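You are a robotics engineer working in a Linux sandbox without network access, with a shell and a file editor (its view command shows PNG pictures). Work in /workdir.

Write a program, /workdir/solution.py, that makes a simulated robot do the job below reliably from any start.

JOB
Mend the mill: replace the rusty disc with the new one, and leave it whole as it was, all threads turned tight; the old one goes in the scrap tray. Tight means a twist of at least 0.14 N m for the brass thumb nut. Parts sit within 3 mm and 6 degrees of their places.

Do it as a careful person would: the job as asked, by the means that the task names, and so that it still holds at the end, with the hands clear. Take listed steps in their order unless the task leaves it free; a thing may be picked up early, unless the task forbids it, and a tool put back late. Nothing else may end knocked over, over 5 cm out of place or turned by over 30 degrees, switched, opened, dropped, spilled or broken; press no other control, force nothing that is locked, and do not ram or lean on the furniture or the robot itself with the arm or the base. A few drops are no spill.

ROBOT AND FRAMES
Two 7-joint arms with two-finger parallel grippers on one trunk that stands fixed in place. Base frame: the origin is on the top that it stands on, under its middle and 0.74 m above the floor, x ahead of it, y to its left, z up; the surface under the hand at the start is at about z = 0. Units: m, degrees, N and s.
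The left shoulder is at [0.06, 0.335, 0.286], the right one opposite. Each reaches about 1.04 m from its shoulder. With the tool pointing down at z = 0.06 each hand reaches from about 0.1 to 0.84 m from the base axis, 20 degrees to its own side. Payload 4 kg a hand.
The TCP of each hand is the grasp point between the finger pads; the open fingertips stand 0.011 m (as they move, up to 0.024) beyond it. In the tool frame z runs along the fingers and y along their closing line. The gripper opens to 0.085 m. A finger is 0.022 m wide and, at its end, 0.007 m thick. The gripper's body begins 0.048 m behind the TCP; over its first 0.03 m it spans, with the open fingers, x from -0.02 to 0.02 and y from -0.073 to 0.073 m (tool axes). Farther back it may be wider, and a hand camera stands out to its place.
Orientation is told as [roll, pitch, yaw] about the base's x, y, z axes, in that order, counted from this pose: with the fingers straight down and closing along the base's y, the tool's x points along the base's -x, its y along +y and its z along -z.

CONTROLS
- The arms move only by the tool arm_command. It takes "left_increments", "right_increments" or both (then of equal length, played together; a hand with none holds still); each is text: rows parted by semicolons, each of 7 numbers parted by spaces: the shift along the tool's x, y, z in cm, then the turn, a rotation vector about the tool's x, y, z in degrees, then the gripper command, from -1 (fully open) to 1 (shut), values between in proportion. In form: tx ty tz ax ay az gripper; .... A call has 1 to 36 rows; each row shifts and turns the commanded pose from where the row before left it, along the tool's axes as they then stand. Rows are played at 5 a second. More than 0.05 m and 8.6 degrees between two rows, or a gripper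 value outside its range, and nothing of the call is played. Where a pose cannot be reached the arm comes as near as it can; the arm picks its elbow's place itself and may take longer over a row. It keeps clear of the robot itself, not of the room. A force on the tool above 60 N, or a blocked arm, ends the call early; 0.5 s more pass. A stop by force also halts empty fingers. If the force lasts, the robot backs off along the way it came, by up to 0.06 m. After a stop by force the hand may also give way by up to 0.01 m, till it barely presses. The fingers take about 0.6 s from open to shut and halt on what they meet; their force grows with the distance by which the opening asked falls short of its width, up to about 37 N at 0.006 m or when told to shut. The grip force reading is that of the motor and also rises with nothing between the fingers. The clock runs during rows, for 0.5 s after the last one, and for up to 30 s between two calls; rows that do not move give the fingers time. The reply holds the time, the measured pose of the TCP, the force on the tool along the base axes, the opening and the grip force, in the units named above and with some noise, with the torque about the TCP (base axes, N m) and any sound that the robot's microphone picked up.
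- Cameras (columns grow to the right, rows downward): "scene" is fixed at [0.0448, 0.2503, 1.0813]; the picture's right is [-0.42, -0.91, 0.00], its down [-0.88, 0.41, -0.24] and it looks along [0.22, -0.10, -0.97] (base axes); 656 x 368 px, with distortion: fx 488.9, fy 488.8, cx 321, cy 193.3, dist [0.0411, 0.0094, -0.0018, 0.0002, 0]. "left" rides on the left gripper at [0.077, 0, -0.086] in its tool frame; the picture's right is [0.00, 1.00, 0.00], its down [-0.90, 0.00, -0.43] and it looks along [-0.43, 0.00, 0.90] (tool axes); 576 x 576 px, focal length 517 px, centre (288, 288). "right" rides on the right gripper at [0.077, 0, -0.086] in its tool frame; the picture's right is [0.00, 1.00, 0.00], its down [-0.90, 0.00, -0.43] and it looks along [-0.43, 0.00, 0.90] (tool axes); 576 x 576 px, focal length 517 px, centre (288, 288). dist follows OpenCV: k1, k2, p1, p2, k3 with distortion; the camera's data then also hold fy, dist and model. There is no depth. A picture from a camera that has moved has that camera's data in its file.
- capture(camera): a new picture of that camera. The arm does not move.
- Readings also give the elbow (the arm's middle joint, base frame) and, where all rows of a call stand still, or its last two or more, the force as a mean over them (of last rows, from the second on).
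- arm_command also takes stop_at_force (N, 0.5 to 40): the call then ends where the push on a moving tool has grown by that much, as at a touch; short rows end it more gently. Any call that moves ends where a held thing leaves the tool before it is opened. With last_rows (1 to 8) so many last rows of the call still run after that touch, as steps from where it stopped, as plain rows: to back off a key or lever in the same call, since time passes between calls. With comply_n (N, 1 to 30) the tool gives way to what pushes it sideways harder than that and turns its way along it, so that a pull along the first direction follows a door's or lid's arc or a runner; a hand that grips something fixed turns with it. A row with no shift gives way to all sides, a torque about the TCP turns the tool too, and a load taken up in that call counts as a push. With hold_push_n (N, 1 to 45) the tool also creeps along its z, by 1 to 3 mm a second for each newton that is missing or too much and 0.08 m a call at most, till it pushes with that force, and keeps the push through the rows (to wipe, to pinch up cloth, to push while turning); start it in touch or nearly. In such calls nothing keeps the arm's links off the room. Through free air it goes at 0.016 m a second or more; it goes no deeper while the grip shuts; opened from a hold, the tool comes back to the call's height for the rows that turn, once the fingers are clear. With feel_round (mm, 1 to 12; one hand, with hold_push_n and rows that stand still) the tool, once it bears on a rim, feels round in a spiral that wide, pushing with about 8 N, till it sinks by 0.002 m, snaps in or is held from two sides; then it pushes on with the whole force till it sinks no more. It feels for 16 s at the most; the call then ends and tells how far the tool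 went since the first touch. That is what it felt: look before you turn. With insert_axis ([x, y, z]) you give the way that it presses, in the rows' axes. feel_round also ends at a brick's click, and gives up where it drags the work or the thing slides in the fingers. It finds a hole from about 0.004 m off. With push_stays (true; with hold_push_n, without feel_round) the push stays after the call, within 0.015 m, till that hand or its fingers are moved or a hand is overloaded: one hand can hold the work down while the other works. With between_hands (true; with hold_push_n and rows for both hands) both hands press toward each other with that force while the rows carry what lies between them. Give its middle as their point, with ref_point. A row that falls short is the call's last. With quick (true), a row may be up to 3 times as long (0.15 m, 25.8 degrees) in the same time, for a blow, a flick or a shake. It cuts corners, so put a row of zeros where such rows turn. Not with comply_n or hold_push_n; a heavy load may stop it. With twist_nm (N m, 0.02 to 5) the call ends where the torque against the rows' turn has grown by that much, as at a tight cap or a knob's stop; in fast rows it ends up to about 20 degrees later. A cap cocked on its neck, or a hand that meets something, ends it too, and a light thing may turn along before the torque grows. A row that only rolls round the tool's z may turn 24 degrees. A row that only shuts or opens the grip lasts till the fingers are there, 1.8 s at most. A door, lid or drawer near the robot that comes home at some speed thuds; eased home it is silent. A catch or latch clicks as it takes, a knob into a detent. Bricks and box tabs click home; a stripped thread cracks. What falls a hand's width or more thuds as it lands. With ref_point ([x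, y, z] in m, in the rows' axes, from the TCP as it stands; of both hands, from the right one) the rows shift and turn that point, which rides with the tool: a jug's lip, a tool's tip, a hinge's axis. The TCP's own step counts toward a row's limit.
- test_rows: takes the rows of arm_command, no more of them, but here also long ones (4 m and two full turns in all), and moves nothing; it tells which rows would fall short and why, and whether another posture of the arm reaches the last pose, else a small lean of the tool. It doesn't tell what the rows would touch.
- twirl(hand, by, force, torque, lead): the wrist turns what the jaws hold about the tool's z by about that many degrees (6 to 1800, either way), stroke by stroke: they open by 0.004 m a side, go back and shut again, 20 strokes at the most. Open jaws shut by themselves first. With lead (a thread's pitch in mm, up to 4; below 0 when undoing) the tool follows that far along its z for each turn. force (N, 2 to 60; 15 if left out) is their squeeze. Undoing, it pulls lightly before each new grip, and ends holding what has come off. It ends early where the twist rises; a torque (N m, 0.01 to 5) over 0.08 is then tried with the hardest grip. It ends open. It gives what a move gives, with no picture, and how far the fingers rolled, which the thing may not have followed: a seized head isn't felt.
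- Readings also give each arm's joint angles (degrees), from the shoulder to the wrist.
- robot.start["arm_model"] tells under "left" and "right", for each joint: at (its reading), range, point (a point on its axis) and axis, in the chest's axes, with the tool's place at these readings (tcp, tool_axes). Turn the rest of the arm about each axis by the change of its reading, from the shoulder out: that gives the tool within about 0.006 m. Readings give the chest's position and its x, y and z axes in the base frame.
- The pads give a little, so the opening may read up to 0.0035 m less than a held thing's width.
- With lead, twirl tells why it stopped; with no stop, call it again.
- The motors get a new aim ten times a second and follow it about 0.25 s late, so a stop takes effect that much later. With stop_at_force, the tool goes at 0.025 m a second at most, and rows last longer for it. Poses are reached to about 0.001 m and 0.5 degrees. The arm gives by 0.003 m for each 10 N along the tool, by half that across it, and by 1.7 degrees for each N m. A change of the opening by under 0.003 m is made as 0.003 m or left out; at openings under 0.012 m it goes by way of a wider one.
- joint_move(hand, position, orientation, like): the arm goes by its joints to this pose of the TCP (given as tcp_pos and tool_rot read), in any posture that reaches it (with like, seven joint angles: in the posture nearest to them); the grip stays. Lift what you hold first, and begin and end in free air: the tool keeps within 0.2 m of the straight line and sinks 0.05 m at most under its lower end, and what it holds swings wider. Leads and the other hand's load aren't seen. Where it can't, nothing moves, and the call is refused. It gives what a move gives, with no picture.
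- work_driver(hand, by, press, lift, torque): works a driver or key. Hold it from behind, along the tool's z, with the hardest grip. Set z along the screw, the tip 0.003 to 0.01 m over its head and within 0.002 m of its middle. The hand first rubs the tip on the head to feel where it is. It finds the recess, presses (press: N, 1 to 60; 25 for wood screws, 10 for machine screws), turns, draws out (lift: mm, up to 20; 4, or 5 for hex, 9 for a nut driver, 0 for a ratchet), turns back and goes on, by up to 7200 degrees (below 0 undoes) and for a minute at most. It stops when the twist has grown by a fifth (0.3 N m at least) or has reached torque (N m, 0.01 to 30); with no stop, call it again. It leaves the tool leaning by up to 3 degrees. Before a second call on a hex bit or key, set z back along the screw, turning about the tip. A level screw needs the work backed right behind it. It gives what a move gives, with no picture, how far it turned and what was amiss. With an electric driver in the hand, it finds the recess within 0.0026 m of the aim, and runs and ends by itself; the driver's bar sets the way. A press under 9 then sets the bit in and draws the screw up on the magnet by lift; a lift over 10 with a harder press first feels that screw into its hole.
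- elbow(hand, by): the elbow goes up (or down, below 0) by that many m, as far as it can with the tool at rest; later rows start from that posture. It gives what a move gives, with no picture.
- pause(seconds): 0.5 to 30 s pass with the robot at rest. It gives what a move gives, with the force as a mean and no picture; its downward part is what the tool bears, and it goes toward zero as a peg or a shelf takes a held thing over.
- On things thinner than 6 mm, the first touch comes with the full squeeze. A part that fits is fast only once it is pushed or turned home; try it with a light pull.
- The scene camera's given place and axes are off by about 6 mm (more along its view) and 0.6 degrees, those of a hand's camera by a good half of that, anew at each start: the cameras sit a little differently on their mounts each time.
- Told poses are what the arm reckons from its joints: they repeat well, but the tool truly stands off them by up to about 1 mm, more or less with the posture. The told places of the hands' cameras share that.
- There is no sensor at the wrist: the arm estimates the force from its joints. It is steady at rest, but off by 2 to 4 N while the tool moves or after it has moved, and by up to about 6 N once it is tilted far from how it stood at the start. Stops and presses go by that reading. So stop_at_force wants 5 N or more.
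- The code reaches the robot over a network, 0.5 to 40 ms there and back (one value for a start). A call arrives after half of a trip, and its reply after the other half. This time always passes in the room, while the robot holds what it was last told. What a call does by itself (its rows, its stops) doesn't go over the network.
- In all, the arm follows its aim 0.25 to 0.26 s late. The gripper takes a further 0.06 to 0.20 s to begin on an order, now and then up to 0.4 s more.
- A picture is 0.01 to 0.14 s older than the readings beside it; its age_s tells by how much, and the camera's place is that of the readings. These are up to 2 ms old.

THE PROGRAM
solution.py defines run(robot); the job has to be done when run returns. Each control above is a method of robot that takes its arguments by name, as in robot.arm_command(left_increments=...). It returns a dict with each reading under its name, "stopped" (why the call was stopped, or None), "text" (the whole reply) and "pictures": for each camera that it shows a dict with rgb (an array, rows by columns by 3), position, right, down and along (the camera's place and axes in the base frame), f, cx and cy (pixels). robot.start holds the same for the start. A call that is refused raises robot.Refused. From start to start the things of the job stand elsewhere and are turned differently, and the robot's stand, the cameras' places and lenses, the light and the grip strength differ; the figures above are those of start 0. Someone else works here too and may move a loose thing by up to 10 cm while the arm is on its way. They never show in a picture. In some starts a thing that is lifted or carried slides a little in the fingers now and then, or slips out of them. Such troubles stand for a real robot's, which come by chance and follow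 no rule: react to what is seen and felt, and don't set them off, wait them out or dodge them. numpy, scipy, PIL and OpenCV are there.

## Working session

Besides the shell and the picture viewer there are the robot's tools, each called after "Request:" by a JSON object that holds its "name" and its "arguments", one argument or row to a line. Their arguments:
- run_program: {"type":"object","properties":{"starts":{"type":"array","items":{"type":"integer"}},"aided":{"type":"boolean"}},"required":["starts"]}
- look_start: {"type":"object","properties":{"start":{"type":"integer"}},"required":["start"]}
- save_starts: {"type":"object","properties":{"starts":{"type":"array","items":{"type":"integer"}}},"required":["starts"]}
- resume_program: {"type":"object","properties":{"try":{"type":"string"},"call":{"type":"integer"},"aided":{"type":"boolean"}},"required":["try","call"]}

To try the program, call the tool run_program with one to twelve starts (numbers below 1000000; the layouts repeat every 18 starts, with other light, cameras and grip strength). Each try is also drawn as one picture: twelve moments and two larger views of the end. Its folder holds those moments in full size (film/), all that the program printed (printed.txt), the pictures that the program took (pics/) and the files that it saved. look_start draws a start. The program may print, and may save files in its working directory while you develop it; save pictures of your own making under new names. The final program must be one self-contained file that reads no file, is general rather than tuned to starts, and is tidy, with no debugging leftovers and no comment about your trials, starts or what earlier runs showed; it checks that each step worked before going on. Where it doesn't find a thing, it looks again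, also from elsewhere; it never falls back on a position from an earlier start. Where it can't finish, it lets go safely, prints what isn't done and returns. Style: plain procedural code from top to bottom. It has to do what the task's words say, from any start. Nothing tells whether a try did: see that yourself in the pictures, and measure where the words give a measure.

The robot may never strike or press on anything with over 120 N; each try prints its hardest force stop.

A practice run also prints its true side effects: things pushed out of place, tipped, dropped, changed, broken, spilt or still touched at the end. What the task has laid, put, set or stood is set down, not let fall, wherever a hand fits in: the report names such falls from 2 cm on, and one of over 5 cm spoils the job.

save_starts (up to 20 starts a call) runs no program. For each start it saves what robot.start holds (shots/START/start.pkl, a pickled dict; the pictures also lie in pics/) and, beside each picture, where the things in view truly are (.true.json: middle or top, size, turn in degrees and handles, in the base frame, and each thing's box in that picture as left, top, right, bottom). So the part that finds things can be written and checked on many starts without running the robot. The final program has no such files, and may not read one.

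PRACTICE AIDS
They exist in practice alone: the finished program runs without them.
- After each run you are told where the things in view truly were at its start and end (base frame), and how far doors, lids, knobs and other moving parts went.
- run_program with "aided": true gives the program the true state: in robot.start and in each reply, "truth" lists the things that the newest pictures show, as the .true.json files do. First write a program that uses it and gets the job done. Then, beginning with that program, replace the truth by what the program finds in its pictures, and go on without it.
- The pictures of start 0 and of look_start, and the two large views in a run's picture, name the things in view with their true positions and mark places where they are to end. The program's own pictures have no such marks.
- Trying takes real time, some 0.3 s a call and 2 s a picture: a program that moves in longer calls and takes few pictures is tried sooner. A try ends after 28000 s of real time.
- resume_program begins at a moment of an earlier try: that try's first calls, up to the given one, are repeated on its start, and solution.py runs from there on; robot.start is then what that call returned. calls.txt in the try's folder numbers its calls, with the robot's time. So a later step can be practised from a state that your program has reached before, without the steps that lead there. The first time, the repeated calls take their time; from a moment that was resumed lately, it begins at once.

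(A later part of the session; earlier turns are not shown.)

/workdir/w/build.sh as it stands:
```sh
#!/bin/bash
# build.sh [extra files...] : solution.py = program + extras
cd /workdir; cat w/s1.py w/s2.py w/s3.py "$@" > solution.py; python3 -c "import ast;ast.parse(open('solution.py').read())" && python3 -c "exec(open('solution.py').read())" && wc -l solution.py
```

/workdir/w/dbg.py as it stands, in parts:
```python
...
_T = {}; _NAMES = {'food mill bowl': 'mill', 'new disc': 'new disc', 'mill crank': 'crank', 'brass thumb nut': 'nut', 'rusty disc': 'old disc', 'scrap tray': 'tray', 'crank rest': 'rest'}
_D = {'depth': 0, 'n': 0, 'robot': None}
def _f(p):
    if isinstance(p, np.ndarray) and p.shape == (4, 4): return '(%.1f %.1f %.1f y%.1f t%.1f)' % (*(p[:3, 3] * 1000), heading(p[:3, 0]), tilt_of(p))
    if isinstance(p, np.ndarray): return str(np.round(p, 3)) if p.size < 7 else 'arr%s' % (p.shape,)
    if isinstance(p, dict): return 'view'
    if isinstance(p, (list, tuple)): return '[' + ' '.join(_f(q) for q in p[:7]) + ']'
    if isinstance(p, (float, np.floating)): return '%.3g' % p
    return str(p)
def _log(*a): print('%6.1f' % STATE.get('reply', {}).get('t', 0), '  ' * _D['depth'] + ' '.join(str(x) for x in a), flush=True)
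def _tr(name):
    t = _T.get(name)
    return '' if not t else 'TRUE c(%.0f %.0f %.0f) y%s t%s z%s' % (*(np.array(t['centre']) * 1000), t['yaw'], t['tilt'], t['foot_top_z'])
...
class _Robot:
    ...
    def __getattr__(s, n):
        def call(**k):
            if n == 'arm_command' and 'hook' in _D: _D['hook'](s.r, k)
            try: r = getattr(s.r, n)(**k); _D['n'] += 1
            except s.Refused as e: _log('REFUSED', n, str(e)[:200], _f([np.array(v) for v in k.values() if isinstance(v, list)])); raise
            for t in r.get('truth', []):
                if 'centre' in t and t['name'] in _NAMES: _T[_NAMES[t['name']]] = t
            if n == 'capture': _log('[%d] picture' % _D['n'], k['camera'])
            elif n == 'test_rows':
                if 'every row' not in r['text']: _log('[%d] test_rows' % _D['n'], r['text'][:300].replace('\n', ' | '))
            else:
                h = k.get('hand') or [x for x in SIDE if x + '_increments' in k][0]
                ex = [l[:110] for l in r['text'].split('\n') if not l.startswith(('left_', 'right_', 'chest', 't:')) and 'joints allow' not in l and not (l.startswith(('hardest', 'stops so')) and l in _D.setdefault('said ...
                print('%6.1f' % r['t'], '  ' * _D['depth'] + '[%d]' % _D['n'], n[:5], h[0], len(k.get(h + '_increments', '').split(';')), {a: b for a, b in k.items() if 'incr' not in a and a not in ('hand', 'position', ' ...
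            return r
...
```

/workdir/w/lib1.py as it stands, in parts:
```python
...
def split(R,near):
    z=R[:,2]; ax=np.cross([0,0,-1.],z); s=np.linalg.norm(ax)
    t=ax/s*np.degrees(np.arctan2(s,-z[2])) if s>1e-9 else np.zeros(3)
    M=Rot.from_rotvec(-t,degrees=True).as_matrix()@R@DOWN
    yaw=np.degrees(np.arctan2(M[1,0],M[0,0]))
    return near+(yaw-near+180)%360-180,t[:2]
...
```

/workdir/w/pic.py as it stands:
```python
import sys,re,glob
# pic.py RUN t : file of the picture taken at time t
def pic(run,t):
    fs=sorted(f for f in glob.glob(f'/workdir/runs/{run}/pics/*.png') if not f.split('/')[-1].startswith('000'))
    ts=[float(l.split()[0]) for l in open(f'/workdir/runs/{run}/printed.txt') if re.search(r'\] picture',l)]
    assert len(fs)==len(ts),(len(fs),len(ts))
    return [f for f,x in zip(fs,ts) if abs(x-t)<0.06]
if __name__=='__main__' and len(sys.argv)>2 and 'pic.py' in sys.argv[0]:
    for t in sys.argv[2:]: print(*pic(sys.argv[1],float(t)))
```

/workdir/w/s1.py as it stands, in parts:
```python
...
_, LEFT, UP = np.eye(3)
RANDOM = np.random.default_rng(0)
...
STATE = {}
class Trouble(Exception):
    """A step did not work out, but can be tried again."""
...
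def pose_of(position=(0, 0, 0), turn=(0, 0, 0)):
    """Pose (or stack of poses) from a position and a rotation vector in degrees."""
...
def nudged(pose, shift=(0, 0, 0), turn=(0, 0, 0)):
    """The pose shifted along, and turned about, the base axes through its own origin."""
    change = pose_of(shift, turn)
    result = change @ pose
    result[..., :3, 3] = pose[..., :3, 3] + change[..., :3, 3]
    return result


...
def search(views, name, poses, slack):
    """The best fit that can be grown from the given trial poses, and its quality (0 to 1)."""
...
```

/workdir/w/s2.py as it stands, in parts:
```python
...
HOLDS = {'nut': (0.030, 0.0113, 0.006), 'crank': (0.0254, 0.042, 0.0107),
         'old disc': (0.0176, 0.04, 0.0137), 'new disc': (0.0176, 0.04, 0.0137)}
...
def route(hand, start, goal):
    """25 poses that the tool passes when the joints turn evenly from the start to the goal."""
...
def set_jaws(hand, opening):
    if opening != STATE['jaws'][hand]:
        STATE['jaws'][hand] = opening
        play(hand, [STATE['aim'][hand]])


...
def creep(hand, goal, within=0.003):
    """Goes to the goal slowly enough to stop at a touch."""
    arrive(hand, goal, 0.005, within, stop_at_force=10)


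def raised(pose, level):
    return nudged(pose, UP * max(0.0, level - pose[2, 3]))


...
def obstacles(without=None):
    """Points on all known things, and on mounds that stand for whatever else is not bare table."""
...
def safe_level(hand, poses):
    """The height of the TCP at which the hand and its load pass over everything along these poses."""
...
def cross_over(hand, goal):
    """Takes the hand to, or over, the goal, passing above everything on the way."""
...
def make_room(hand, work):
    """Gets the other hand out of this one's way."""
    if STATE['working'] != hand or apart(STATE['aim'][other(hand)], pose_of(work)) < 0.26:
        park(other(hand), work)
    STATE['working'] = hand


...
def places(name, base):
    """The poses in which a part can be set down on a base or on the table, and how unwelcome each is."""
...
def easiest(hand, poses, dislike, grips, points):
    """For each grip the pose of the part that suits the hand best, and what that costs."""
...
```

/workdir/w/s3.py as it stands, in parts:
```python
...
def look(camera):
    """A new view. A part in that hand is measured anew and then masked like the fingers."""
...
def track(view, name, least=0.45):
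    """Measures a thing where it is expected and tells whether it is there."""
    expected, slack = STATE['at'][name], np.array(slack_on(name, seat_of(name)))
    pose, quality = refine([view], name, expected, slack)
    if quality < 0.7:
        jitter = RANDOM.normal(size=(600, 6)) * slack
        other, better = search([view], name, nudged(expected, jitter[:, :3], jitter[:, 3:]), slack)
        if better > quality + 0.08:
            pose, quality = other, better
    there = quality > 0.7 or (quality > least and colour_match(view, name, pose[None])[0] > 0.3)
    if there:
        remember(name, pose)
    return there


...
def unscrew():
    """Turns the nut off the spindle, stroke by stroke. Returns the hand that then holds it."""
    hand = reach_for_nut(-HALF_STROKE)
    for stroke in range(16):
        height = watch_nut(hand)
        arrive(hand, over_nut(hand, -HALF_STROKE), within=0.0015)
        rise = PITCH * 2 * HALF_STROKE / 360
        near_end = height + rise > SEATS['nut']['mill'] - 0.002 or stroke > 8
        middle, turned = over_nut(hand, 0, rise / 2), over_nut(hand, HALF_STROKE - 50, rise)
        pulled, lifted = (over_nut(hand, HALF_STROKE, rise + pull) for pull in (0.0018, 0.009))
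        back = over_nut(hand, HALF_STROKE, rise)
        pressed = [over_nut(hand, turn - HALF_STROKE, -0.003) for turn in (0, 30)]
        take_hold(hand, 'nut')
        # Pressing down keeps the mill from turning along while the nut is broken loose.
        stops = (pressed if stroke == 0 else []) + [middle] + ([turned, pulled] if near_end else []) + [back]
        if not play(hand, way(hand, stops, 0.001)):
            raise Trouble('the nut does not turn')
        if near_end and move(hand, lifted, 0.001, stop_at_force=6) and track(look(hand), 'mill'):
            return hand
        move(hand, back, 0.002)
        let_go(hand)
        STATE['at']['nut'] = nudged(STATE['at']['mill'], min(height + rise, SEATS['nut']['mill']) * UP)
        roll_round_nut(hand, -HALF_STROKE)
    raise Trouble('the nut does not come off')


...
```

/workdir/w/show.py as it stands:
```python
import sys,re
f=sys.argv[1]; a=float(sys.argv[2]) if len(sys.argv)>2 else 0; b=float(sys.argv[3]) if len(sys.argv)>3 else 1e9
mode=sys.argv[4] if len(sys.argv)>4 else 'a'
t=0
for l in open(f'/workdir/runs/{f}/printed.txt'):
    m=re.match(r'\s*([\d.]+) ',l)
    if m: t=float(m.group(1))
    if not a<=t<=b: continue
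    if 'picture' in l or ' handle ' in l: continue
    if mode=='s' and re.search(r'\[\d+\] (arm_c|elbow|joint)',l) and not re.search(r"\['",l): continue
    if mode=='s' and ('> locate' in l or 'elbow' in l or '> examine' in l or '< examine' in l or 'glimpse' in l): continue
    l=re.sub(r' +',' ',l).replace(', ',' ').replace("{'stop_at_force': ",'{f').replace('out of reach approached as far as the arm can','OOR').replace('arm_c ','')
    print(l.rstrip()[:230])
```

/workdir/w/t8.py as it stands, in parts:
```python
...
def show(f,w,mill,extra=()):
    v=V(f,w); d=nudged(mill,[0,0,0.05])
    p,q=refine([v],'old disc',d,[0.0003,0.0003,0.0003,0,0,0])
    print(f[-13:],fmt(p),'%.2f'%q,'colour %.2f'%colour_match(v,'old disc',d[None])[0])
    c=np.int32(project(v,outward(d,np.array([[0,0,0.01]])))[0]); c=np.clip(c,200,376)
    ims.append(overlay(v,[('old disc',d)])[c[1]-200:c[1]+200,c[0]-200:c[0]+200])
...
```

View /tmp/m.png

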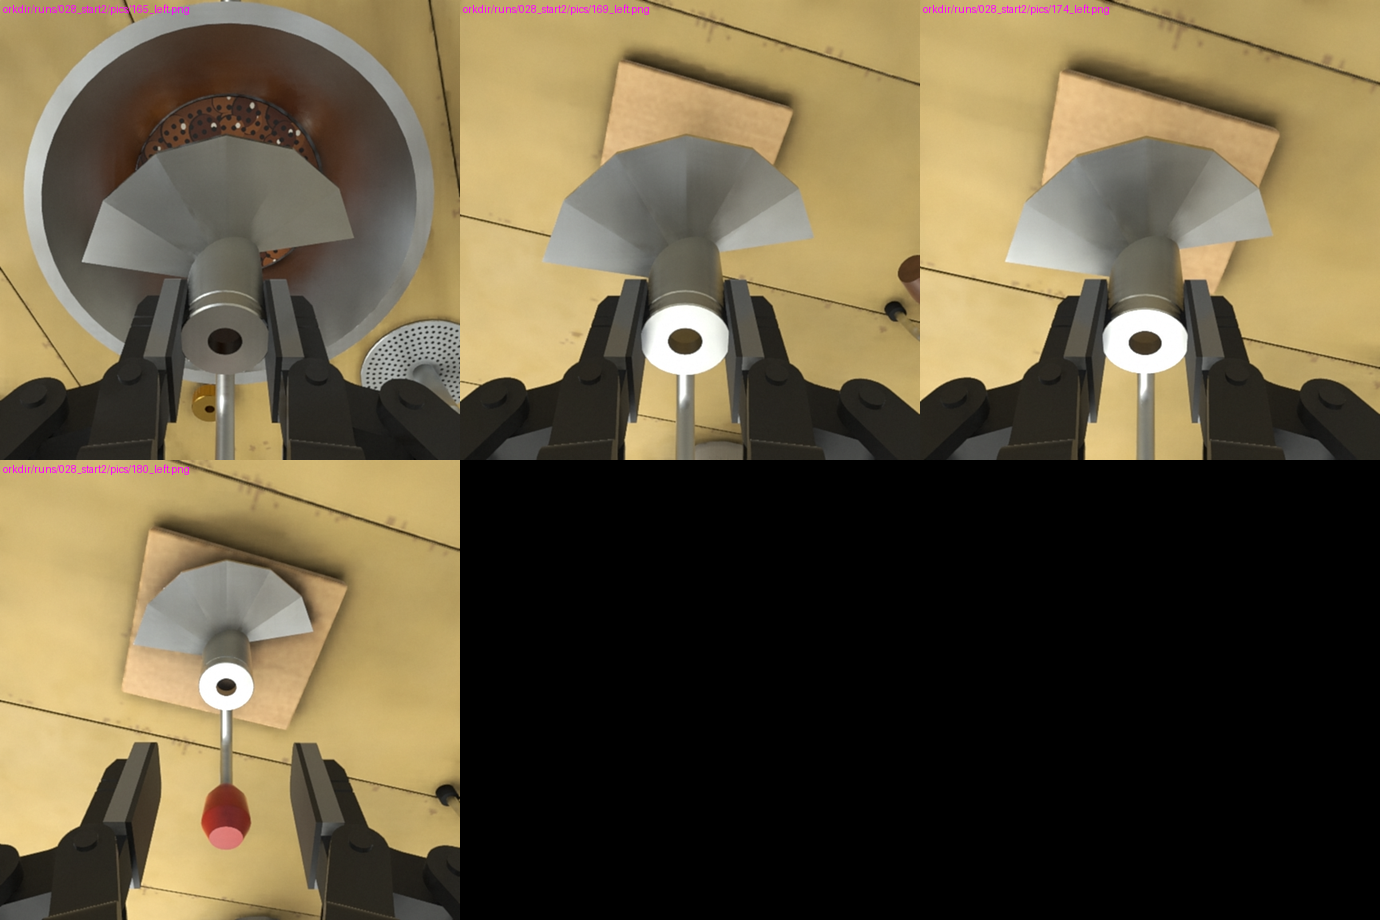

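```bash
cd /workdir && python3 - <<'EOF'
s=open('w/dbg.py').read()
s=s.replace("_D = {'depth': 0, 'n': 0, 'robot': None}\n","""_D = {'depth': 0, 'n': 0, 'robot': None}
import builtins as _b
def _fprint(*a, **k):
    with open('log.txt', 'a') as f: _b.print(*a, file=f)
def print(*a, **k):
    _fprint(*a); _b.print('%.0f' % STATE.get('reply', {}).get('t', 0), *a, flush=True)
""")
s=s.replace("def _log(*a): print(","def _log(*a): _fprint(").replace("                print('%6.1f' % r['t']","                _fprint('%6.1f' % r['t']")
open('w/dbg.py','w').write(s)
for f in ('w/show.py','w/pic.py'):
    s=open(f).read()
    s=s.replace("open(f'/workdir/runs/{f}/printed.txt')","open((glob.glob(f'/workdir/runs/{f}/**/log.txt',recursive=True)+[f'/workdir/runs/{f}/printed.txt'])[0])").replace("open(f'/workdir/runs/{run}/printed.txt')","open((glob.glob(f'/workdir/runs/{run}/**/log.txt',recursive=True)+[f'/workdir/runs/{run}/printed.txt'])[0])")
    s=s.replace('import sys,re\n','import sys,re,glob\n')
    open(f,'w').write(s)
EOF
cat > w/drop.py <<'EOF'

# ======================= practice: provoked drops (not part of the solution)
_DROPS = DROPS_HERE
_set_down = set_down
def set_down(base):
    hand, name = STATE['load']['hand'], STATE['load']['name']
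    if 'rng' not in _D: _D['rng'] = np.random.default_rng(int(abs(STATE['robot'].start['pictures']['scene']['position'][0]) * 1e7) + SEED_HERE)
    rng = _D['rng']; key = name + '>' + base; chance, where = _DROPS.pop(key, (0, 0))
    if rng.random() < chance:
        where = rng.choice(where.split())
        level = safe_level(hand, STATE['aim'][hand][None])
        if where == 'lift':
            z0 = STATE['aim'][hand][2, 3]
            creep(hand, raised(STATE['aim'][hand], level - rng.uniform(0, 0.25) * (level - z0)))
        else:
            cross_over(hand, STATE['aim'][hand]); look(hand)
            poses, costs = easiest(hand, *places(name, base), np.linalg.inv(STATE['load']['held'])[None], obstacles(without=name))
            goal = poses[0] @ np.linalg.inv(STATE['load']['held']); make_room(hand, goal[:3, 3])
            path_ = route(hand, STATE['aim'][hand], goal); goal = raised(goal, safe_level(hand, path_))
            path_ = route(hand, raised(STATE['aim'][hand], goal[2, 3]), goal)
            cross_over(hand, path_[-1] if where == 'hover' else path_[rng.integers(2, 22)])
        print('PROVOKED', key, where, _f(STATE['at'][name]))
        set_jaws(hand, HOLDS[name][0] + 0.004); set_jaws(hand, HOLDS[name][0] - 0.01)
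        STATE['load'] = {}
        raise Trouble('provoked (still between the fingers)')
    return _set_down(base)
_recover = recover
def recover(name, trouble):
    _recover(name, trouble)
    if 'slipped' in str(trouble) or 'provoked' in str(trouble):
        STATE['robot'].capture(camera=STATE['working']); m = STATE['at']['mill']
        print('   now', name, _tr(name), 'mill', _f(m))
EOF
cat > w/bd.sh <<'EOF'
#!/bin/bash
# bd.sh "drops dict" seed
cd /workdir; sed -e "s/DROPS_HERE/$1/" -e "s/SEED_HERE/$2/" w/drop.py > /tmp/drop.py; w/build.sh w/dbg.py /tmp/drop.py
EOF
chmod +x w/bd.sh; w/bd.sh "{'nut>table': (1, 'lift'), 'crank>rest': (1, 'lift'), 'old disc>tray': (1, 'lift')}" 0
```

```text
1457 solution.py
```

Request:
{"name": "run_program", "arguments": {
  "starts": [12,15,16,17],
  "aided": true
}}

```text
start 12: the program ran to its end; ended at 1047 s after 399 calls; force stops 0; side effects: none; picture: runs/029_start12/film.png
truly, at the start (base frame, m): food mill bowl middle [0.291, 0.21, 0.059], turned -64.0 degrees; new disc middle [0.26, -0.045, 0.025], turned -106.0 degrees; mill crank middle [0.312, 0.156, 0.098], turned -64.0 degrees; brass thumb nut middle [0.306, 0.167, 0.116], turned -64.0 degrees; rusty disc middle [0.306, 0.167, 0.075], turned -64.0 degrees; scrap tray top [0.36, -0.23, 0.004], turned -90.0 degrees; crank rest middle [0.37, 0.445, 0.03], turned -90.0 degrees; leaflet middle [0.638, 0.179, 0.133], turned -91.0 degrees; scrap tray middle [0.36, -0.23, 0.011], turned -90.0 degrees
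truly, at the end (base frame, m): food mill bowl middle [0.269, 0.185, 0.059], turned -22.0 degrees; new disc middle [0.309, 0.165, 0.075], turned -89.0 degrees; mill crank middle [0.321, 0.16, 0.098], turned -22.0 degrees; brass thumb nut middle [0.309, 0.164, 0.116], turned 6.0 degrees; rusty disc middle [0.361, -0.23, 0.029], turned -77.0 degrees; scrap tray top [0.36, -0.23, 0.004], turned -90.0 degrees; scrap tray middle [0.36, -0.23, 0.011], turned -90.0 degrees; crank rest middle [0.37, 0.445, 0.03], turned -90.0 degrees
242 PROVOKED nut>table lift (306.3 167.5 159.0 y179.6 t1.2)
244 Trying again: the nut slipped out of the fingers.
245    now nut TRUE c(306 167 123) y-51.0 t0 z[0.114, 0.132] mill (306.6 167.3 0.0 y-64.3 t0.0)
392 PROVOKED crank>rest lift (304.1 168.8 125.6 y-46.3 t2.9)
394 Trying again: the crank slipped out of the fingers.
395    now crank TRUE c(324 160 123) y-22.0 t11 z[0.069, 0.178] mill (305.3 167.3 0.0 y-64.6 t0.0)
567 PROVOKED old disc>tray lift (304.8 166.5 116.2 y-110.3 t0.0)
569 Trying again: the old disc slipped out of the fingers.
573    now old disc TRUE c(306 167 75) y-23.0 t0 z[0.05, 0.1] mill (305.1 166.2 0.0 y-20.3 t0.0)
1043 The mill is mended.

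start 15: the program ran to its end; ended at 1036 s after 403 calls; force stops 0; side effects: none; picture: runs/029_start15/film.png
truly, at the start (base frame, m): food mill bowl middle [0.366, 0.262, 0.059], turned -105.0 degrees; new disc middle [0.377, 0.016, 0.025], turned -125.0 degrees; mill crank middle [0.347, 0.207, 0.098], turned -105.0 degrees; brass thumb nut middle [0.35, 0.219, 0.116], turned -105.0 degrees; rusty disc middle [0.35, 0.22, 0.075], turned -105.0 degrees; scrap tray top [0.36, -0.18, 0.004], turned -90.0 degrees; scrap tray middle [0.36, -0.18, 0.011], turned -90.0 degrees; crank rest middle [0.37, 0.495, 0.03], turned -90.0 degrees
truly, at the end (base frame, m): food mill bowl middle [0.338, 0.262, 0.059], turned -69.0 degrees; new disc middle [0.35, 0.219, 0.075], turned -104.0 degrees; mill crank middle [0.355, 0.206, 0.098], turned -70.0 degrees; brass thumb nut middle [0.35, 0.219, 0.116], turned -33.0 degrees; rusty disc middle [0.36, -0.18, 0.029], turned -116.0 degrees; scrap tray top [0.36, -0.18, 0.004], turned -90.0 degrees; scrap tray middle [0.36, -0.18, 0.011], turned -90.0 degrees; crank rest middle [0.371, 0.496, 0.03], turned -90.0 degrees
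256 PROVOKED nut>table lift (351.6 216.0 160.0 y137.5 t3.0)
259 Trying again: the nut slipped out of the fingers.
260    now nut TRUE c(351 219 123) y-56.0 t0 z[0.114, 0.132] mill (351.0 219.2 0.0 y-105.0 t0.0)
405 PROVOKED crank>rest lift (348.8 220.3 118.0 y-68.5 t3.4)
407 Trying again: the crank slipped out of the fingers.
408    now crank TRUE c(358 198 125) y-68.0 t17 z[0.066, 0.185] mill (350.0 219.1 0.0 y-103.1 t0.0)
567 PROVOKED old disc>tray lift (350.8 219.3 129.6 y-113.5 t0.0)
568 Trying again: the old disc slipped out of the fingers.
570    now old disc TRUE c(350 219 75) y-73.0 t0 z[0.05, 0.1] mill (350.5 219.3 0.0 y-68.5 t0.0)
1031 The mill is mended.

start 16: the program ran to its end; ended at 1091 s after 422 calls; force stops 0; side effects: none; picture: runs/029_start16/film.png
truly, at the start (base frame, m): food mill bowl middle [0.348, 0.217, 0.059], turned -76.0 degrees; new disc middle [0.28, -0.048, 0.025], turned 71.0 degrees; mill crank middle [0.358, 0.16, 0.098], turned -76.0 degrees; brass thumb nut middle [0.355, 0.172, 0.116], turned -76.0 degrees; rusty disc middle [0.355, 0.172, 0.075], turned -76.0 degrees; scrap tray top [0.36, -0.23, 0.004], turned -90.0 degrees; crank rest middle [0.37, 0.445, 0.03], turned -90.0 degrees; leaflet middle [0.623, 0.103, 0.133], turned -88.0 degrees
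truly, at the end (base frame, m): food mill bowl middle [0.327, 0.207, 0.059], turned -45.0 degrees; new disc middle [0.355, 0.172, 0.075], turned 72.0 degrees; mill crank middle [0.365, 0.162, 0.098], turned -46.0 degrees; brass thumb nut middle [0.355, 0.171, 0.116], turned -16.0 degrees; rusty disc middle [0.361, -0.23, 0.029], turned -97.0 degrees; scrap tray top [0.36, -0.23, 0.004], turned -90.0 degrees; scrap tray middle [0.36, -0.23, 0.011], turned -90.0 degrees; crank rest middle [0.37, 0.446, 0.03], turned -90.0 degrees
239 PROVOKED nut>table lift (354.1 171.3 162.7 y167.8 t1.5)
241 Trying again: the nut slipped out of the fingers.
242    now nut TRUE c(354 171 123) y-47.0 t0 z[0.114, 0.132] mill (354.2 171.1 0.0 y-76.3 t0.0)
382 PROVOKED crank>rest lift (351.3 174.3 120.6 y-71.5 t4.4)
384 Trying again: the crank slipped out of the fingers.
385    now crank TRUE c(365 159 118) y-47.0 t8 z[0.067, 0.17] mill (353.4 172.4 0.0 y-76.4 t0.0)
541 PROVOKED old disc>tray lift (353.7 172.4 115.0 y-120.3 t0.0)
544 Trying again: the old disc slipped out of the fingers.
548    now old disc TRUE c(354 172 75) y-54.0 t0 z[0.05, 0.1] mill (353.4 171.9 0.0 y-45.3 t0.0)
660 Trying again: the new disc is not where it was.
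1087 The mill is mended.

start 17: the program ran to its end; ended at 1050 s after 407 calls; force stops 0; side effects: none; picture: runs/029_start17/film.png
truly, at the start (base frame, m): food mill bowl middle [0.32, 0.188, 0.059], turned -129.0 degrees; new disc middle [0.214, -0.067, 0.025], turned -13.0 degrees; mill crank middle [0.28, 0.146, 0.098], turned -129.0 degrees; brass thumb nut middle [0.288, 0.156, 0.116], turned -129.0 degrees; rusty disc middle [0.288, 0.156, 0.075], turned -129.0 degrees; scrap tray top [0.36, -0.23, 0.004], turned -90.0 degrees; scrap tray middle [0.36, -0.23, 0.011], turned -90.0 degrees; leaflet middle [0.635, 0.251, 0.133], turned -80.0 degrees
truly, at the end (base frame, m): food mill bowl middle [0.279, 0.194, 0.059], turned -75.0 degrees; new disc middle [0.286, 0.149, 0.075], turned -10.0 degrees; mill crank middle [0.29, 0.136, 0.098], turned -75.0 degrees; brass thumb nut middle [0.286, 0.149, 0.116], turned -174.0 degrees; rusty disc middle [0.361, -0.23, 0.029], turned -119.0 degrees; scrap tray top [0.36, -0.23, 0.004], turned -90.0 degrees; crank rest middle [0.371, 0.445, 0.03], turned -90.0 degrees; scrap tray middle [0.36, -0.23, 0.011], turned -90.0 degrees; leaflet middle [0.635, 0.251, 0.133], turned -80.0 degrees
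265 PROVOKED nut>table lift (286.3 150.4 163.1 y115.2 t1.4)
267 Trying again: the nut slipped out of the fingers.
268    now nut TRUE c(286 152 123) y109.0 t0 z[0.114, 0.132] mill (286.4 151.5 0.0 y-128.5 t0.0)
414 PROVOKED crank>rest lift (286.9 153.2 128.9 y-127.0 t2.6)
416 Trying again: the crank slipped out of the fingers.
417    now crank TRUE c(293 134 122) y-71.0 t10 z[0.068, 0.176] mill (286.7 151.1 0.0 y-126.4 t0.0)
575 PROVOKED old disc>tray lift (287.5 151.0 116.0 y-117.9 t0.1)
577 Trying again: the old disc slipped out of the fingers.
581    now old disc TRUE c(287 151 75) y-72.0 t0 z[0.05, 0.1] mill (287.2 150.5 0.0 y-72.9 t0.0)
1046 The mill is mended.
```

```bash
cd /workdir; ls runs/029_start12 runs/029_start12/* | head -20; python3 w/show.py 029_start12 235 560 s | cut -c1-190
```

```text
runs/029_start12/calls.txt
runs/029_start12/film.png
runs/029_start12/log.txt
runs/029_start12/printed.txt
runs/029_start12/solution.py

runs/029_start12:
calls.txt
film
film.png
log.txt
pics
printed.txt
solution.py

runs/029_start12/film:
00_0s.png
01_35s.png
02_71s.png
03_116s.png
 239.3 - measure_load [view nut] = None (305.9 167.7 122.8 y179.6 t1.2) held(0.0 -0.1 30.0 y-91.1 t178.9) q 0.69 s0.44 TRUE c(306 167 132) y-45.0 t0 z[0.123 0.141]
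 239.3 - track [view mill] = True (306.6 167.3 0.0 y-64.3 t0.0) q 0.93 TRUE c(291 209 59) y-64.0 t0 z[0.0 0.118]
 239.3 < unscrew = left 3.6s
 239.3 < pick_up = table 3.6s
PROVOKED nut>table lift (306.3 167.5 159.0 y179.6 t1.2)
 244.1 > recover [nut the nut slipped out of the fingers]
Trying again: the nut slipped out of the fingers.
 now nut TRUE c(306 167 123) y-51.0 t0 z[0.114 0.132] mill (306.6 167.3 0.0 y-64.3 t0.0)
 264.2 - find [[view view view] mill [0.307 0.167 0. ] 0.15] = [(306.3 167.3 -0.2 y0.0 t0.0) 0.994] TRUE c(291 209 59) y-64.0 t0 z[0.0 0.118]
 279.8 - find [[view view view] nut [0.306 0.167 0.159] 0.15] = [(306.3 167.3 113.8 y-64.6 t0.0) 0.825] TRUE c(306 167 123) y-51.0 t0 z[0.114 0.132]
 279.8 > pick_up [nut table]
 279.8 > unscrew []
 279.8 > reach_for [left nut (-0.0 -0.1 29.0 y-90.9 t180.0)]
 295.0 - track [view mill 0.45] = True (306.0 167.3 0.0 y-64.6 t0.0) q 0.95 TRUE c(291 209 59) y-64.0 t0 z[0.0 0.118]
 295.0 - track [view nut 0.25] = True (306.1 167.3 114.1 y-64.6 t0.0) q 0.83 TRUE c(306 167 123) y-51.0 t0 z[0.114 0.132]
 299.0 - track [view nut 0.25] = True (307.0 167.9 113.4 y-64.6 t0.0) q 0.62 s0.80 TRUE c(306 167 123) y-51.0 t0 z[0.114 0.132]
 300.3 - track [view mill 0.45] = True (306.4 167.3 0.0 y-64.6 t0.0) q 0.95 TRUE c(291 209 59) y-64.0 t0 z[0.0 0.118]
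 300.3 - track [view nut 0.25] = True (306.4 167.3 114.4 y-64.6 t0.0) q 0.64 s0.66 TRUE c(306 167 123) y-51.0 t0 z[0.114 0.132]
 312.8 - measure_load [view nut] = None (305.8 166.1 125.9 y179.4 t0.9) held(-1.2 -0.3 27.2 y-91.0 t179.1) q 0.68 s0.61 TRUE c(306 166 135) y126.0 t0 z[0.126 0.144]
 312.8 - track [view mill] = True (305.5 167.6 0.0 y-64.6 t0.0) q 0.95 TRUE c(265 187 59) y-20.0 t0 z[0.0 0.118]
 312.8 < unscrew = left
 312.8 < pick_up = table
 312.8 > set_down [table]
 319.0 - measure_load [view nut] = None (305.7 165.8 165.5 y179.5 t1.4) held(-1.5 -0.1 27.5 y-91.0 t178.6) q 0.76 TRUE c(306 166 175) y126.0 t0 z[0.166 0.184]
 325.2 - measure_load [view nut] = None (419.8 -20.3 166.0 y60.1 t0.4) held(-1.7 0.0 28.0 y-91.0 t179.0) q 0.81 TRUE c(420 -22 176) y7.0 t1 z[0.167 0.185]
 334.5 [139] l 5 {f6} [421.4 -20.8 26.7] [-0.2 1.3 149.1] F [1.1 -0.8 -0.3] w 0.0296 q [43 45 0 95 1 37 -15] e [279 126 580] ['stopped in row 5 (left hand): the force on the tool changed by 
 339.6 - track [view nut] = True (420.8 -20.8 0.0 y60.0 t0.0) q 0.76 TRUE c(420 -22 9) y7.0 t0 z[0.0 0.018]
 339.6 > bring [crank rest]
 362.0 - find [[view view view] rest [0.365 0.435 0. ] 0.15] = [(369.2 445.7 0.0 y89.9 t0.0) 0.829] TRUE c(370 445 30) y-90.0 t0 z[0.0 0.06]
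 362.0 > pick_up [crank rest]
 362.0 > plan_move [crank rest]
 362.0 < plan_move = [left (-0.0 0.0 54.7 y150.0 t180.0) rest]
 362.0 > reach_for [left crank (-0.0 0.0 54.7 y150.0 t180.0)]
 381.1 - track [view mill 0.45] = True (305.3 167.3 0.0 y-64.6 t0.0) q 0.88 TRUE c(265 187 59) y-20.0 t0 z[0.0 0.118]
 381.1 - track [view crank 0.25] = True (304.1 168.1 51.9 y-46.9 t3.4) q 0.42 s0.70 TRUE c(318 162 98) y-20.0 t3 z[0.052 0.144]
 385.8 - track [view crank 0.25] = True (304.2 168.5 54.7 y-46.2 t3.0) q 0.47 s0.59 TRUE c(318 162 98) y-20.0 t3 z[0.052 0.144]
 388.4 < pick_up = rest 1.8s
PROVOKED crank>rest lift (304.1 168.8 125.6 y-46.3 t2.9)
 394.2 > recover [crank the crank slipped out of the fingers]
Trying again: the crank slipped out of the fingers.
 now crank TRUE c(324 160 123) y-22.0 t11 z[0.069 0.178] mill (305.3 167.3 0.0 y-64.6 t0.0)
 415.0 - find [[view view view] mill [0.305 0.167 0. ] 0.15] = [(305.2 167.4 -0.3 y0.0 t0.0) 0.96] TRUE c(265 187 59) y-20.0 t0 z[0.0 0.118]
 430.4 - find [[view view view] crank [0.304 0.169 0.125] 0.15] = [(304.7 168.0 83.1 y-22.1 t11.1) 0.752] TRUE c(324 160 123) y-22.0 t11 z[0.069 0.178] 11.5s
 430.4 > pick_up [crank rest]
 430.4 > plan_move [crank rest]
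 430.4 < plan_move = [left (-0.0 -0.0 54.7 y-135.0 t180.0) rest]
 430.4 > reach_for [left crank (-0.0 -0.0 54.7 y-135.0 t180.0)]
 457.4 - track [view crank 0.25] = True (304.9 168.2 82.5 y-22.1 t11.3) q 0.86 TRUE c(324 160 123) y-22.0 t11 z[0.069 0.178]
 461.6 - track [view crank 0.25] = True (305.0 168.5 82.7 y-22.0 t11.4) q 0.92 TRUE c(324 160 123) y-22.0 t11 z[0.069 0.178]
 463.8 < pick_up = rest
 463.8 > set_down [rest]
 467.3 - measure_load [view crank] = None (305.4 168.2 132.2 y-21.8 t11.5) held(-0.1 -0.2 54.5 y-135.1 t179.8) q 0.93 TRUE c(324 160 173) y-22.0 t11 z[0.118 0.227]
 474.9 - measure_load [view crank] = None (369.1 446.1 132.1 y149.6 t0.4) held(0.2 -0.2 54.0 y-134.9 t179.7) q 0.84 TRUE c(359 452 176) y150.0 t0 z[0.132 0.219]
 474.9 - track [view rest 0.45] = True (369.9 445.5 0.0 y89.9 t0.0) q 0.90 TRUE c(370 445 30) y-90.0 t0 z[0.0 0.06]
 483.1 [198] l 20 {f6} [369.8 445.7 68.4] [0.1 -0.1 -165.0] F [2.1 -0.9 -0.2] w 0.0256 q [-20 27 0 126 0 26 6] e [238 401 660] ['stopped in row 20 (left hand): the force on the tool changed 
 488.1 - track [view rest 0.45] = True (370.4 445.7 0.0 y89.9 t0.0) q 0.69 s0.70 TRUE c(370 445 30) y-90.0 t0 z[0.0 0.06]
 488.1 - track [view crank] = True (370.5 445.4 14.2 y150.2 t0.5) q 0.95 TRUE c(360 451 58) y150.0 t1 z[0.014 0.102]
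 488.1 > bring [old disc tray]
 488.1 > park [left [0.305 0.167 0. ]]
 527.4 - calibrate [[view view view view view view] arr(11200 4 4)] = True [2.41 0.44 0.09] [0.03 0.15 0.08] 2.0s
 527.4 - find [[view view view view view view] mill [0.305 0.167 0. ] 0.15] = [(305.3 166.4 -0.0 y0.0 t0.0) 0.984] TRUE c(265 187 59) y-20.0 t0 z[0.0 0.118]
 547.5 - find [[view view view] tray [ 0.348 -0.235 0. ] 0.15] = [(360.0 -230.4 0.0 y90.2 t0.0) 0.873] TRUE c(360 -230 11) y-90.0 t0 z[0.0 0.022]
 547.5 > pick_up [old disc tray]
 547.5 > plan_move [old disc tray]
 547.5 < plan_move = [right (-0.0 0.0 49.7 y180.0 t180.0) tray]
 547.5 > reach_for [right old disc (-0.0 0.0 49.7 y180.0 t180.0)]
 558.1 - track [view mill 0.45] = True (305.1 166.2 0.0 y-20.3 t0.0) q 0.97 TRUE c(265 187 59) y-20.0 t0 z[0.0 0.118]
```

```bash
cd /workdir && python3 - <<'EOF'
s=open('w/s3.py').read()
s=s.replace("""        # Pressing down keeps the mill from turning along while the nut is broken loose.
        stops = (pressed if stroke == 0 else []) + [middle] + ([turned, pulled] if near_end else []) + [back]
""","""        # Pressing down keeps the mill from turning along while a tight nut is broken loose.
        tight = stroke == 0 and not near_end
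        stops = (pressed if tight else []) + [middle] + ([turned, pulled] if near_end else []) + [back]
""")
s=s.replace("""        jitter = RANDOM.normal(size=(600, 6)) * slack
        other, better = search([view], name, nudged(expected, jitter[:, :3], jitter[:, 3:]), slack)
""","""        jitter = RANDOM.normal(size=(600, 6)) * slack
        trials = nudged(expected, jitter[:, :3], jitter[:, 3:])
        if name == 'crank':
            trials = np.vstack([trials, expected @ pose_of(turn=np.outer(np.arange(0, 360, 3), UP))])
        other, better = search([view], name, trials, slack)
""")
open('w/s3.py','w').write(s)
EOF
w/bd.sh "{'nut>table': (1, 'way'), 'crank>rest': (1, 'way'), 'old disc>tray': (1, 'way'), 'new disc>mill': (1, 'way'), 'crank>mill': (1, 'way'), 'nut>mill': (1, 'way')}" 1
```

```text
1461 solution.py
```

Request:
{"name": "run_program", "arguments": {
  "starts": [12,15,16,17],
  "aided": true
}}

```text
start 12: the program ran to its end; ended at 531 s after 243 calls; force stops 0; side effects: none; picture: runs/030_start12/film.png
truly, at the start (base frame, m): food mill bowl middle [0.291, 0.21, 0.059], turned -64.0 degrees; new disc middle [0.26, -0.045, 0.025], turned -106.0 degrees; mill crank middle [0.312, 0.156, 0.098], turned -64.0 degrees; brass thumb nut middle [0.306, 0.167, 0.116], turned -64.0 degrees; rusty disc middle [0.306, 0.167, 0.075], turned -64.0 degrees; scrap tray top [0.36, -0.23, 0.004], turned -90.0 degrees; crank rest middle [0.37, 0.445, 0.03], turned -90.0 degrees; leaflet middle [0.638, 0.179, 0.133], turned -91.0 degrees; scrap tray middle [0.36, -0.23, 0.011], turned -90.0 degrees
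truly, at the end (base frame, m): food mill bowl middle [0.289, 0.207, 0.059], turned -66.0 degrees; new disc middle [0.26, -0.045, 0.025], turned -106.0 degrees; mill crank middle [0.359, 0.448, 0.058], turned 165.0 degrees; brass thumb nut middle [0.42, -0.022, 0.009], turned -105.0 degrees; rusty disc middle [0.303, 0.164, 0.075], turned -66.0 degrees; scrap tray top [0.36, -0.23, 0.004], turned -90.0 degrees; scrap tray middle [0.36, -0.23, 0.011], turned -90.0 degrees; crank rest middle [0.37, 0.445, 0.03], turned -90.0 degrees; leaflet middle [0.638, 0.179, 0.133], turned -91.0 degrees
252 PROVOKED nut>table way (357.0 99.0 172.0 y134.7 t0.9)
254 Trying again: the nut slipped out of the fingers.
255    now nut TRUE c(356 100 114) y-101.0 t11 z[0.101, 0.127] mill (303.9 164.6 0.0 y-64.3 t0.0)
384 PROVOKED crank>rest way (354.3 246.4 130.4 y-81.7 t2.4)
386 Trying again: the crank slipped out of the fingers.
387    now crank TRUE c(361 205 107) y-165.0 t90 z[0.029, 0.185] mill (303.5 164.4 0.0 y-66.5 t0.0)
457 Trying again: the rest is not where it was.
497 Trying again: the rest is not where it was.
502 Trying again: the left hand was held up on its way.
509 Trying again: the left hand was held up on its way.
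512 Trying again: the left hand was held up on its way.
516 Trying again: the left hand was held up on its way.
519 Trying again: the left hand was held up on its way.
522 Trying again: the left hand was held up on its way.
526 Trying again: the left hand was held up on its way.
527 Stopped: the crank could not be put on the rest. Not done: crank to the rest, old disc to the tray, new disc to the mill, crank to the mill, nut to the mill, nut turned tight.

start 15: the program ran to its end; ended at 628 s after 248 calls; force stops 0; side effects: none; picture: runs/030_start15/film.png
truly, at the start (base frame, m): food mill bowl middle [0.366, 0.262, 0.059], turned -105.0 degrees; new disc middle [0.377, 0.016, 0.025], turned -125.0 degrees; mill crank middle [0.347, 0.207, 0.098], turned -105.0 degrees; brass thumb nut middle [0.35, 0.219, 0.116], turned -105.0 degrees; rusty disc middle [0.35, 0.22, 0.075], turned -105.0 degrees; scrap tray top [0.36, -0.18, 0.004], turned -90.0 degrees; scrap tray middle [0.36, -0.18, 0.011], turned -90.0 degrees; crank rest middle [0.37, 0.495, 0.03], turned -90.0 degrees
truly, at the end (base frame, m): food mill bowl middle [0.365, 0.26, 0.059], turned -105.0 degrees; new disc middle [0.377, 0.016, 0.025], turned -125.0 degrees; mill crank middle [0.346, 0.206, 0.098], turned -109.0 degrees; brass thumb nut middle [0.311, 0.228, 0.062], turned -110.0 degrees; rusty disc middle [0.35, 0.219, 0.075], turned -104.0 degrees; scrap tray top [0.36, -0.18, 0.004], turned -90.0 degrees; scrap tray middle [0.36, -0.18, 0.011], turned -90.0 degrees; crank rest middle [0.37, 0.495, 0.03], turned -90.0 degrees; leaflet middle [0.658, 0.265, 0.133], turned -89.0 degrees
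260 PROVOKED nut>table way (329.8 181.8 163.0 y110.6 t1.1)
262 Trying again: the nut slipped out of the fingers.
263    now nut TRUE c(311 228 62) y-110.0 t180 z[0.053, 0.071] mill (349.4 218.5 0.0 y-104.9 t0.0)
314 Trying again: the fingers cannot get at the nut.
351 Trying again: the fingers cannot get at the nut.
389 Trying again: the fingers cannot get at the nut.
427 Trying again: the fingers cannot get at the nut.
464 Trying again: the fingers cannot get at the nut.
502 Trying again: the fingers cannot get at the nut.
540 Trying again: the fingers cannot get at the nut.
578 Trying again: the fingers cannot get at the nut.
616 Trying again: the fingers cannot get at the nut.
622 Stopped: the nut could not be put on the table. Not done: nut to the table, crank to the rest, old disc to the tray, new disc to the mill, crank to the mill, nut to the mill, nut turned tight.

start 16: the program ran to its end; ended at 654 s after 257 calls; force stops 0; side effects: none; picture: runs/030_start16/film.png
truly, at the start (base frame, m): food mill bowl middle [0.348, 0.217, 0.059], turned -76.0 degrees; new disc middle [0.28, -0.048, 0.025], turned 71.0 degrees; mill crank middle [0.358, 0.16, 0.098], turned -76.0 degrees; brass thumb nut middle [0.355, 0.172, 0.116], turned -76.0 degrees; rusty disc middle [0.355, 0.172, 0.075], turned -76.0 degrees; scrap tray top [0.36, -0.23, 0.004], turned -90.0 degrees; crank rest middle [0.37, 0.445, 0.03], turned -90.0 degrees; leaflet middle [0.623, 0.103, 0.133], turned -88.0 degrees
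truly, at the end (base frame, m): food mill bowl middle [0.349, 0.217, 0.059], turned -76.0 degrees; new disc middle [0.28, -0.048, 0.025], turned 71.0 degrees; mill crank middle [0.358, 0.159, 0.098], turned -77.0 degrees; brass thumb nut middle [0.337, 0.152, 0.07], turned -12.0 degrees; rusty disc middle [0.355, 0.173, 0.075], turned -77.0 degrees; scrap tray top [0.36, -0.23, 0.004], turned -90.0 degrees; crank rest middle [0.37, 0.445, 0.03], turned -90.0 degrees; scrap tray middle [0.36, -0.23, 0.011], turned -90.0 degrees
246 PROVOKED nut>table way (316.4 130.9 164.8 y125.8 t2.0)
249 Trying again: the nut slipped out of the fingers.
250    now nut TRUE c(337 152 70) y-12.0 t122 z[0.047, 0.093] mill (354.7 171.7 0.0 y-76.3 t0.0)
282 Trying again: the fingers cannot get at the nut.
320 Trying again: the fingers cannot get at the nut.
356 Trying again: the fingers cannot get at the nut.
393 Trying again: the fingers cannot get at the nut.
451 Trying again: the fingers cannot get at the nut.
488 Trying again: the fingers cannot get at the nut.
525 Trying again: the fingers cannot get at the nut.
582 Trying again: the fingers cannot get at the nut.
640 Trying again: the fingers cannot get at the nut.
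646 Stopped: the nut could not be put on the table. Not done: nut to the table, crank to the rest, old disc to the tray, new disc to the mill, crank to the mill, nut to the mill, nut turned tight.

start 17: the program ran to its end; ended at 972 s after 404 calls; force stops 0; side effects: fm rusty was dropped, not set down; picture: runs/030_start17/film.png
truly, at the start (base frame, m): food mill bowl middle [0.32, 0.188, 0.059], turned -129.0 degrees; new disc middle [0.214, -0.067, 0.025], turned -13.0 degrees; mill crank middle [0.28, 0.146, 0.098], turned -129.0 degrees; brass thumb nut middle [0.288, 0.156, 0.116], turned -129.0 degrees; rusty disc middle [0.288, 0.156, 0.075], turned -129.0 degrees; scrap tray top [0.36, -0.23, 0.004], turned -90.0 degrees; scrap tray middle [0.36, -0.23, 0.011], turned -90.0 degrees; leaflet middle [0.635, 0.251, 0.133], turned -80.0 degrees
truly, at the end (base frame, m): food mill bowl middle [0.221, 0.136, 0.059], turned -11.0 degrees; new disc middle [0.214, -0.067, 0.025], turned -13.0 degrees; mill crank middle [0.356, 0.445, 0.058], turned -180.0 degrees; brass thumb nut middle [0.463, 0.019, 0.009], turned -79.0 degrees; rusty disc middle [0.406, -0.084, 0.023], turned 67.0 degrees; scrap tray top [0.36, -0.23, 0.004], turned -90.0 degrees; crank rest middle [0.37, 0.445, 0.03], turned -90.0 degrees; scrap tray middle [0.36, -0.23, 0.011], turned -90.0 degrees; leaflet middle [0.635, 0.251, 0.133], turned -80.0 degrees
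245 Trying again: the nut slipped out of the fingers.
246    now nut TRUE c(289 155 123) y-101.0 t0 z[0.114, 0.132] mill (289.8 154.3 0.0 y-128.4 t0.0)
408 PROVOKED crank>rest way (315.1 185.5 133.3 y36.3 t13.9)
410 Trying again: the crank slipped out of the fingers.
411    now crank TRUE c(362 246 30) y41.0 t51 z[-0.058, 0.118] mill (289.0 150.6 0.0 y-127.2 t0.0)
597 PROVOKED old disc>tray way (337.4 20.8 134.6 y-130.1 t0.2)
598 Trying again: the old disc slipped out of the fingers.
600    now old disc TRUE c(406 -84 23) y67.0 t133 z[-0.048, 0.093] mill (264.8 121.9 0.0 y-10.8 t0.0)
653 Trying again: the fingers cannot get at the old disc.
691 Trying again: the fingers cannot get at the old disc.
730 Trying again: the fingers cannot get at the old disc.
768 Trying again: the fingers cannot get at the old disc.
807 Trying again: the fingers cannot get at the old disc.
845 Trying again: the fingers cannot get at the old disc.
884 Trying again: the fingers cannot get at the old disc.
922 Trying again: the fingers cannot get at the old disc.
960 Trying again: the fingers cannot get at the old disc.
966 Stopped: the old disc could not be put on the tray. Not done: old disc to the tray, new disc to the mill, crank to the mill, nut to the mill, nut turned tight.
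```

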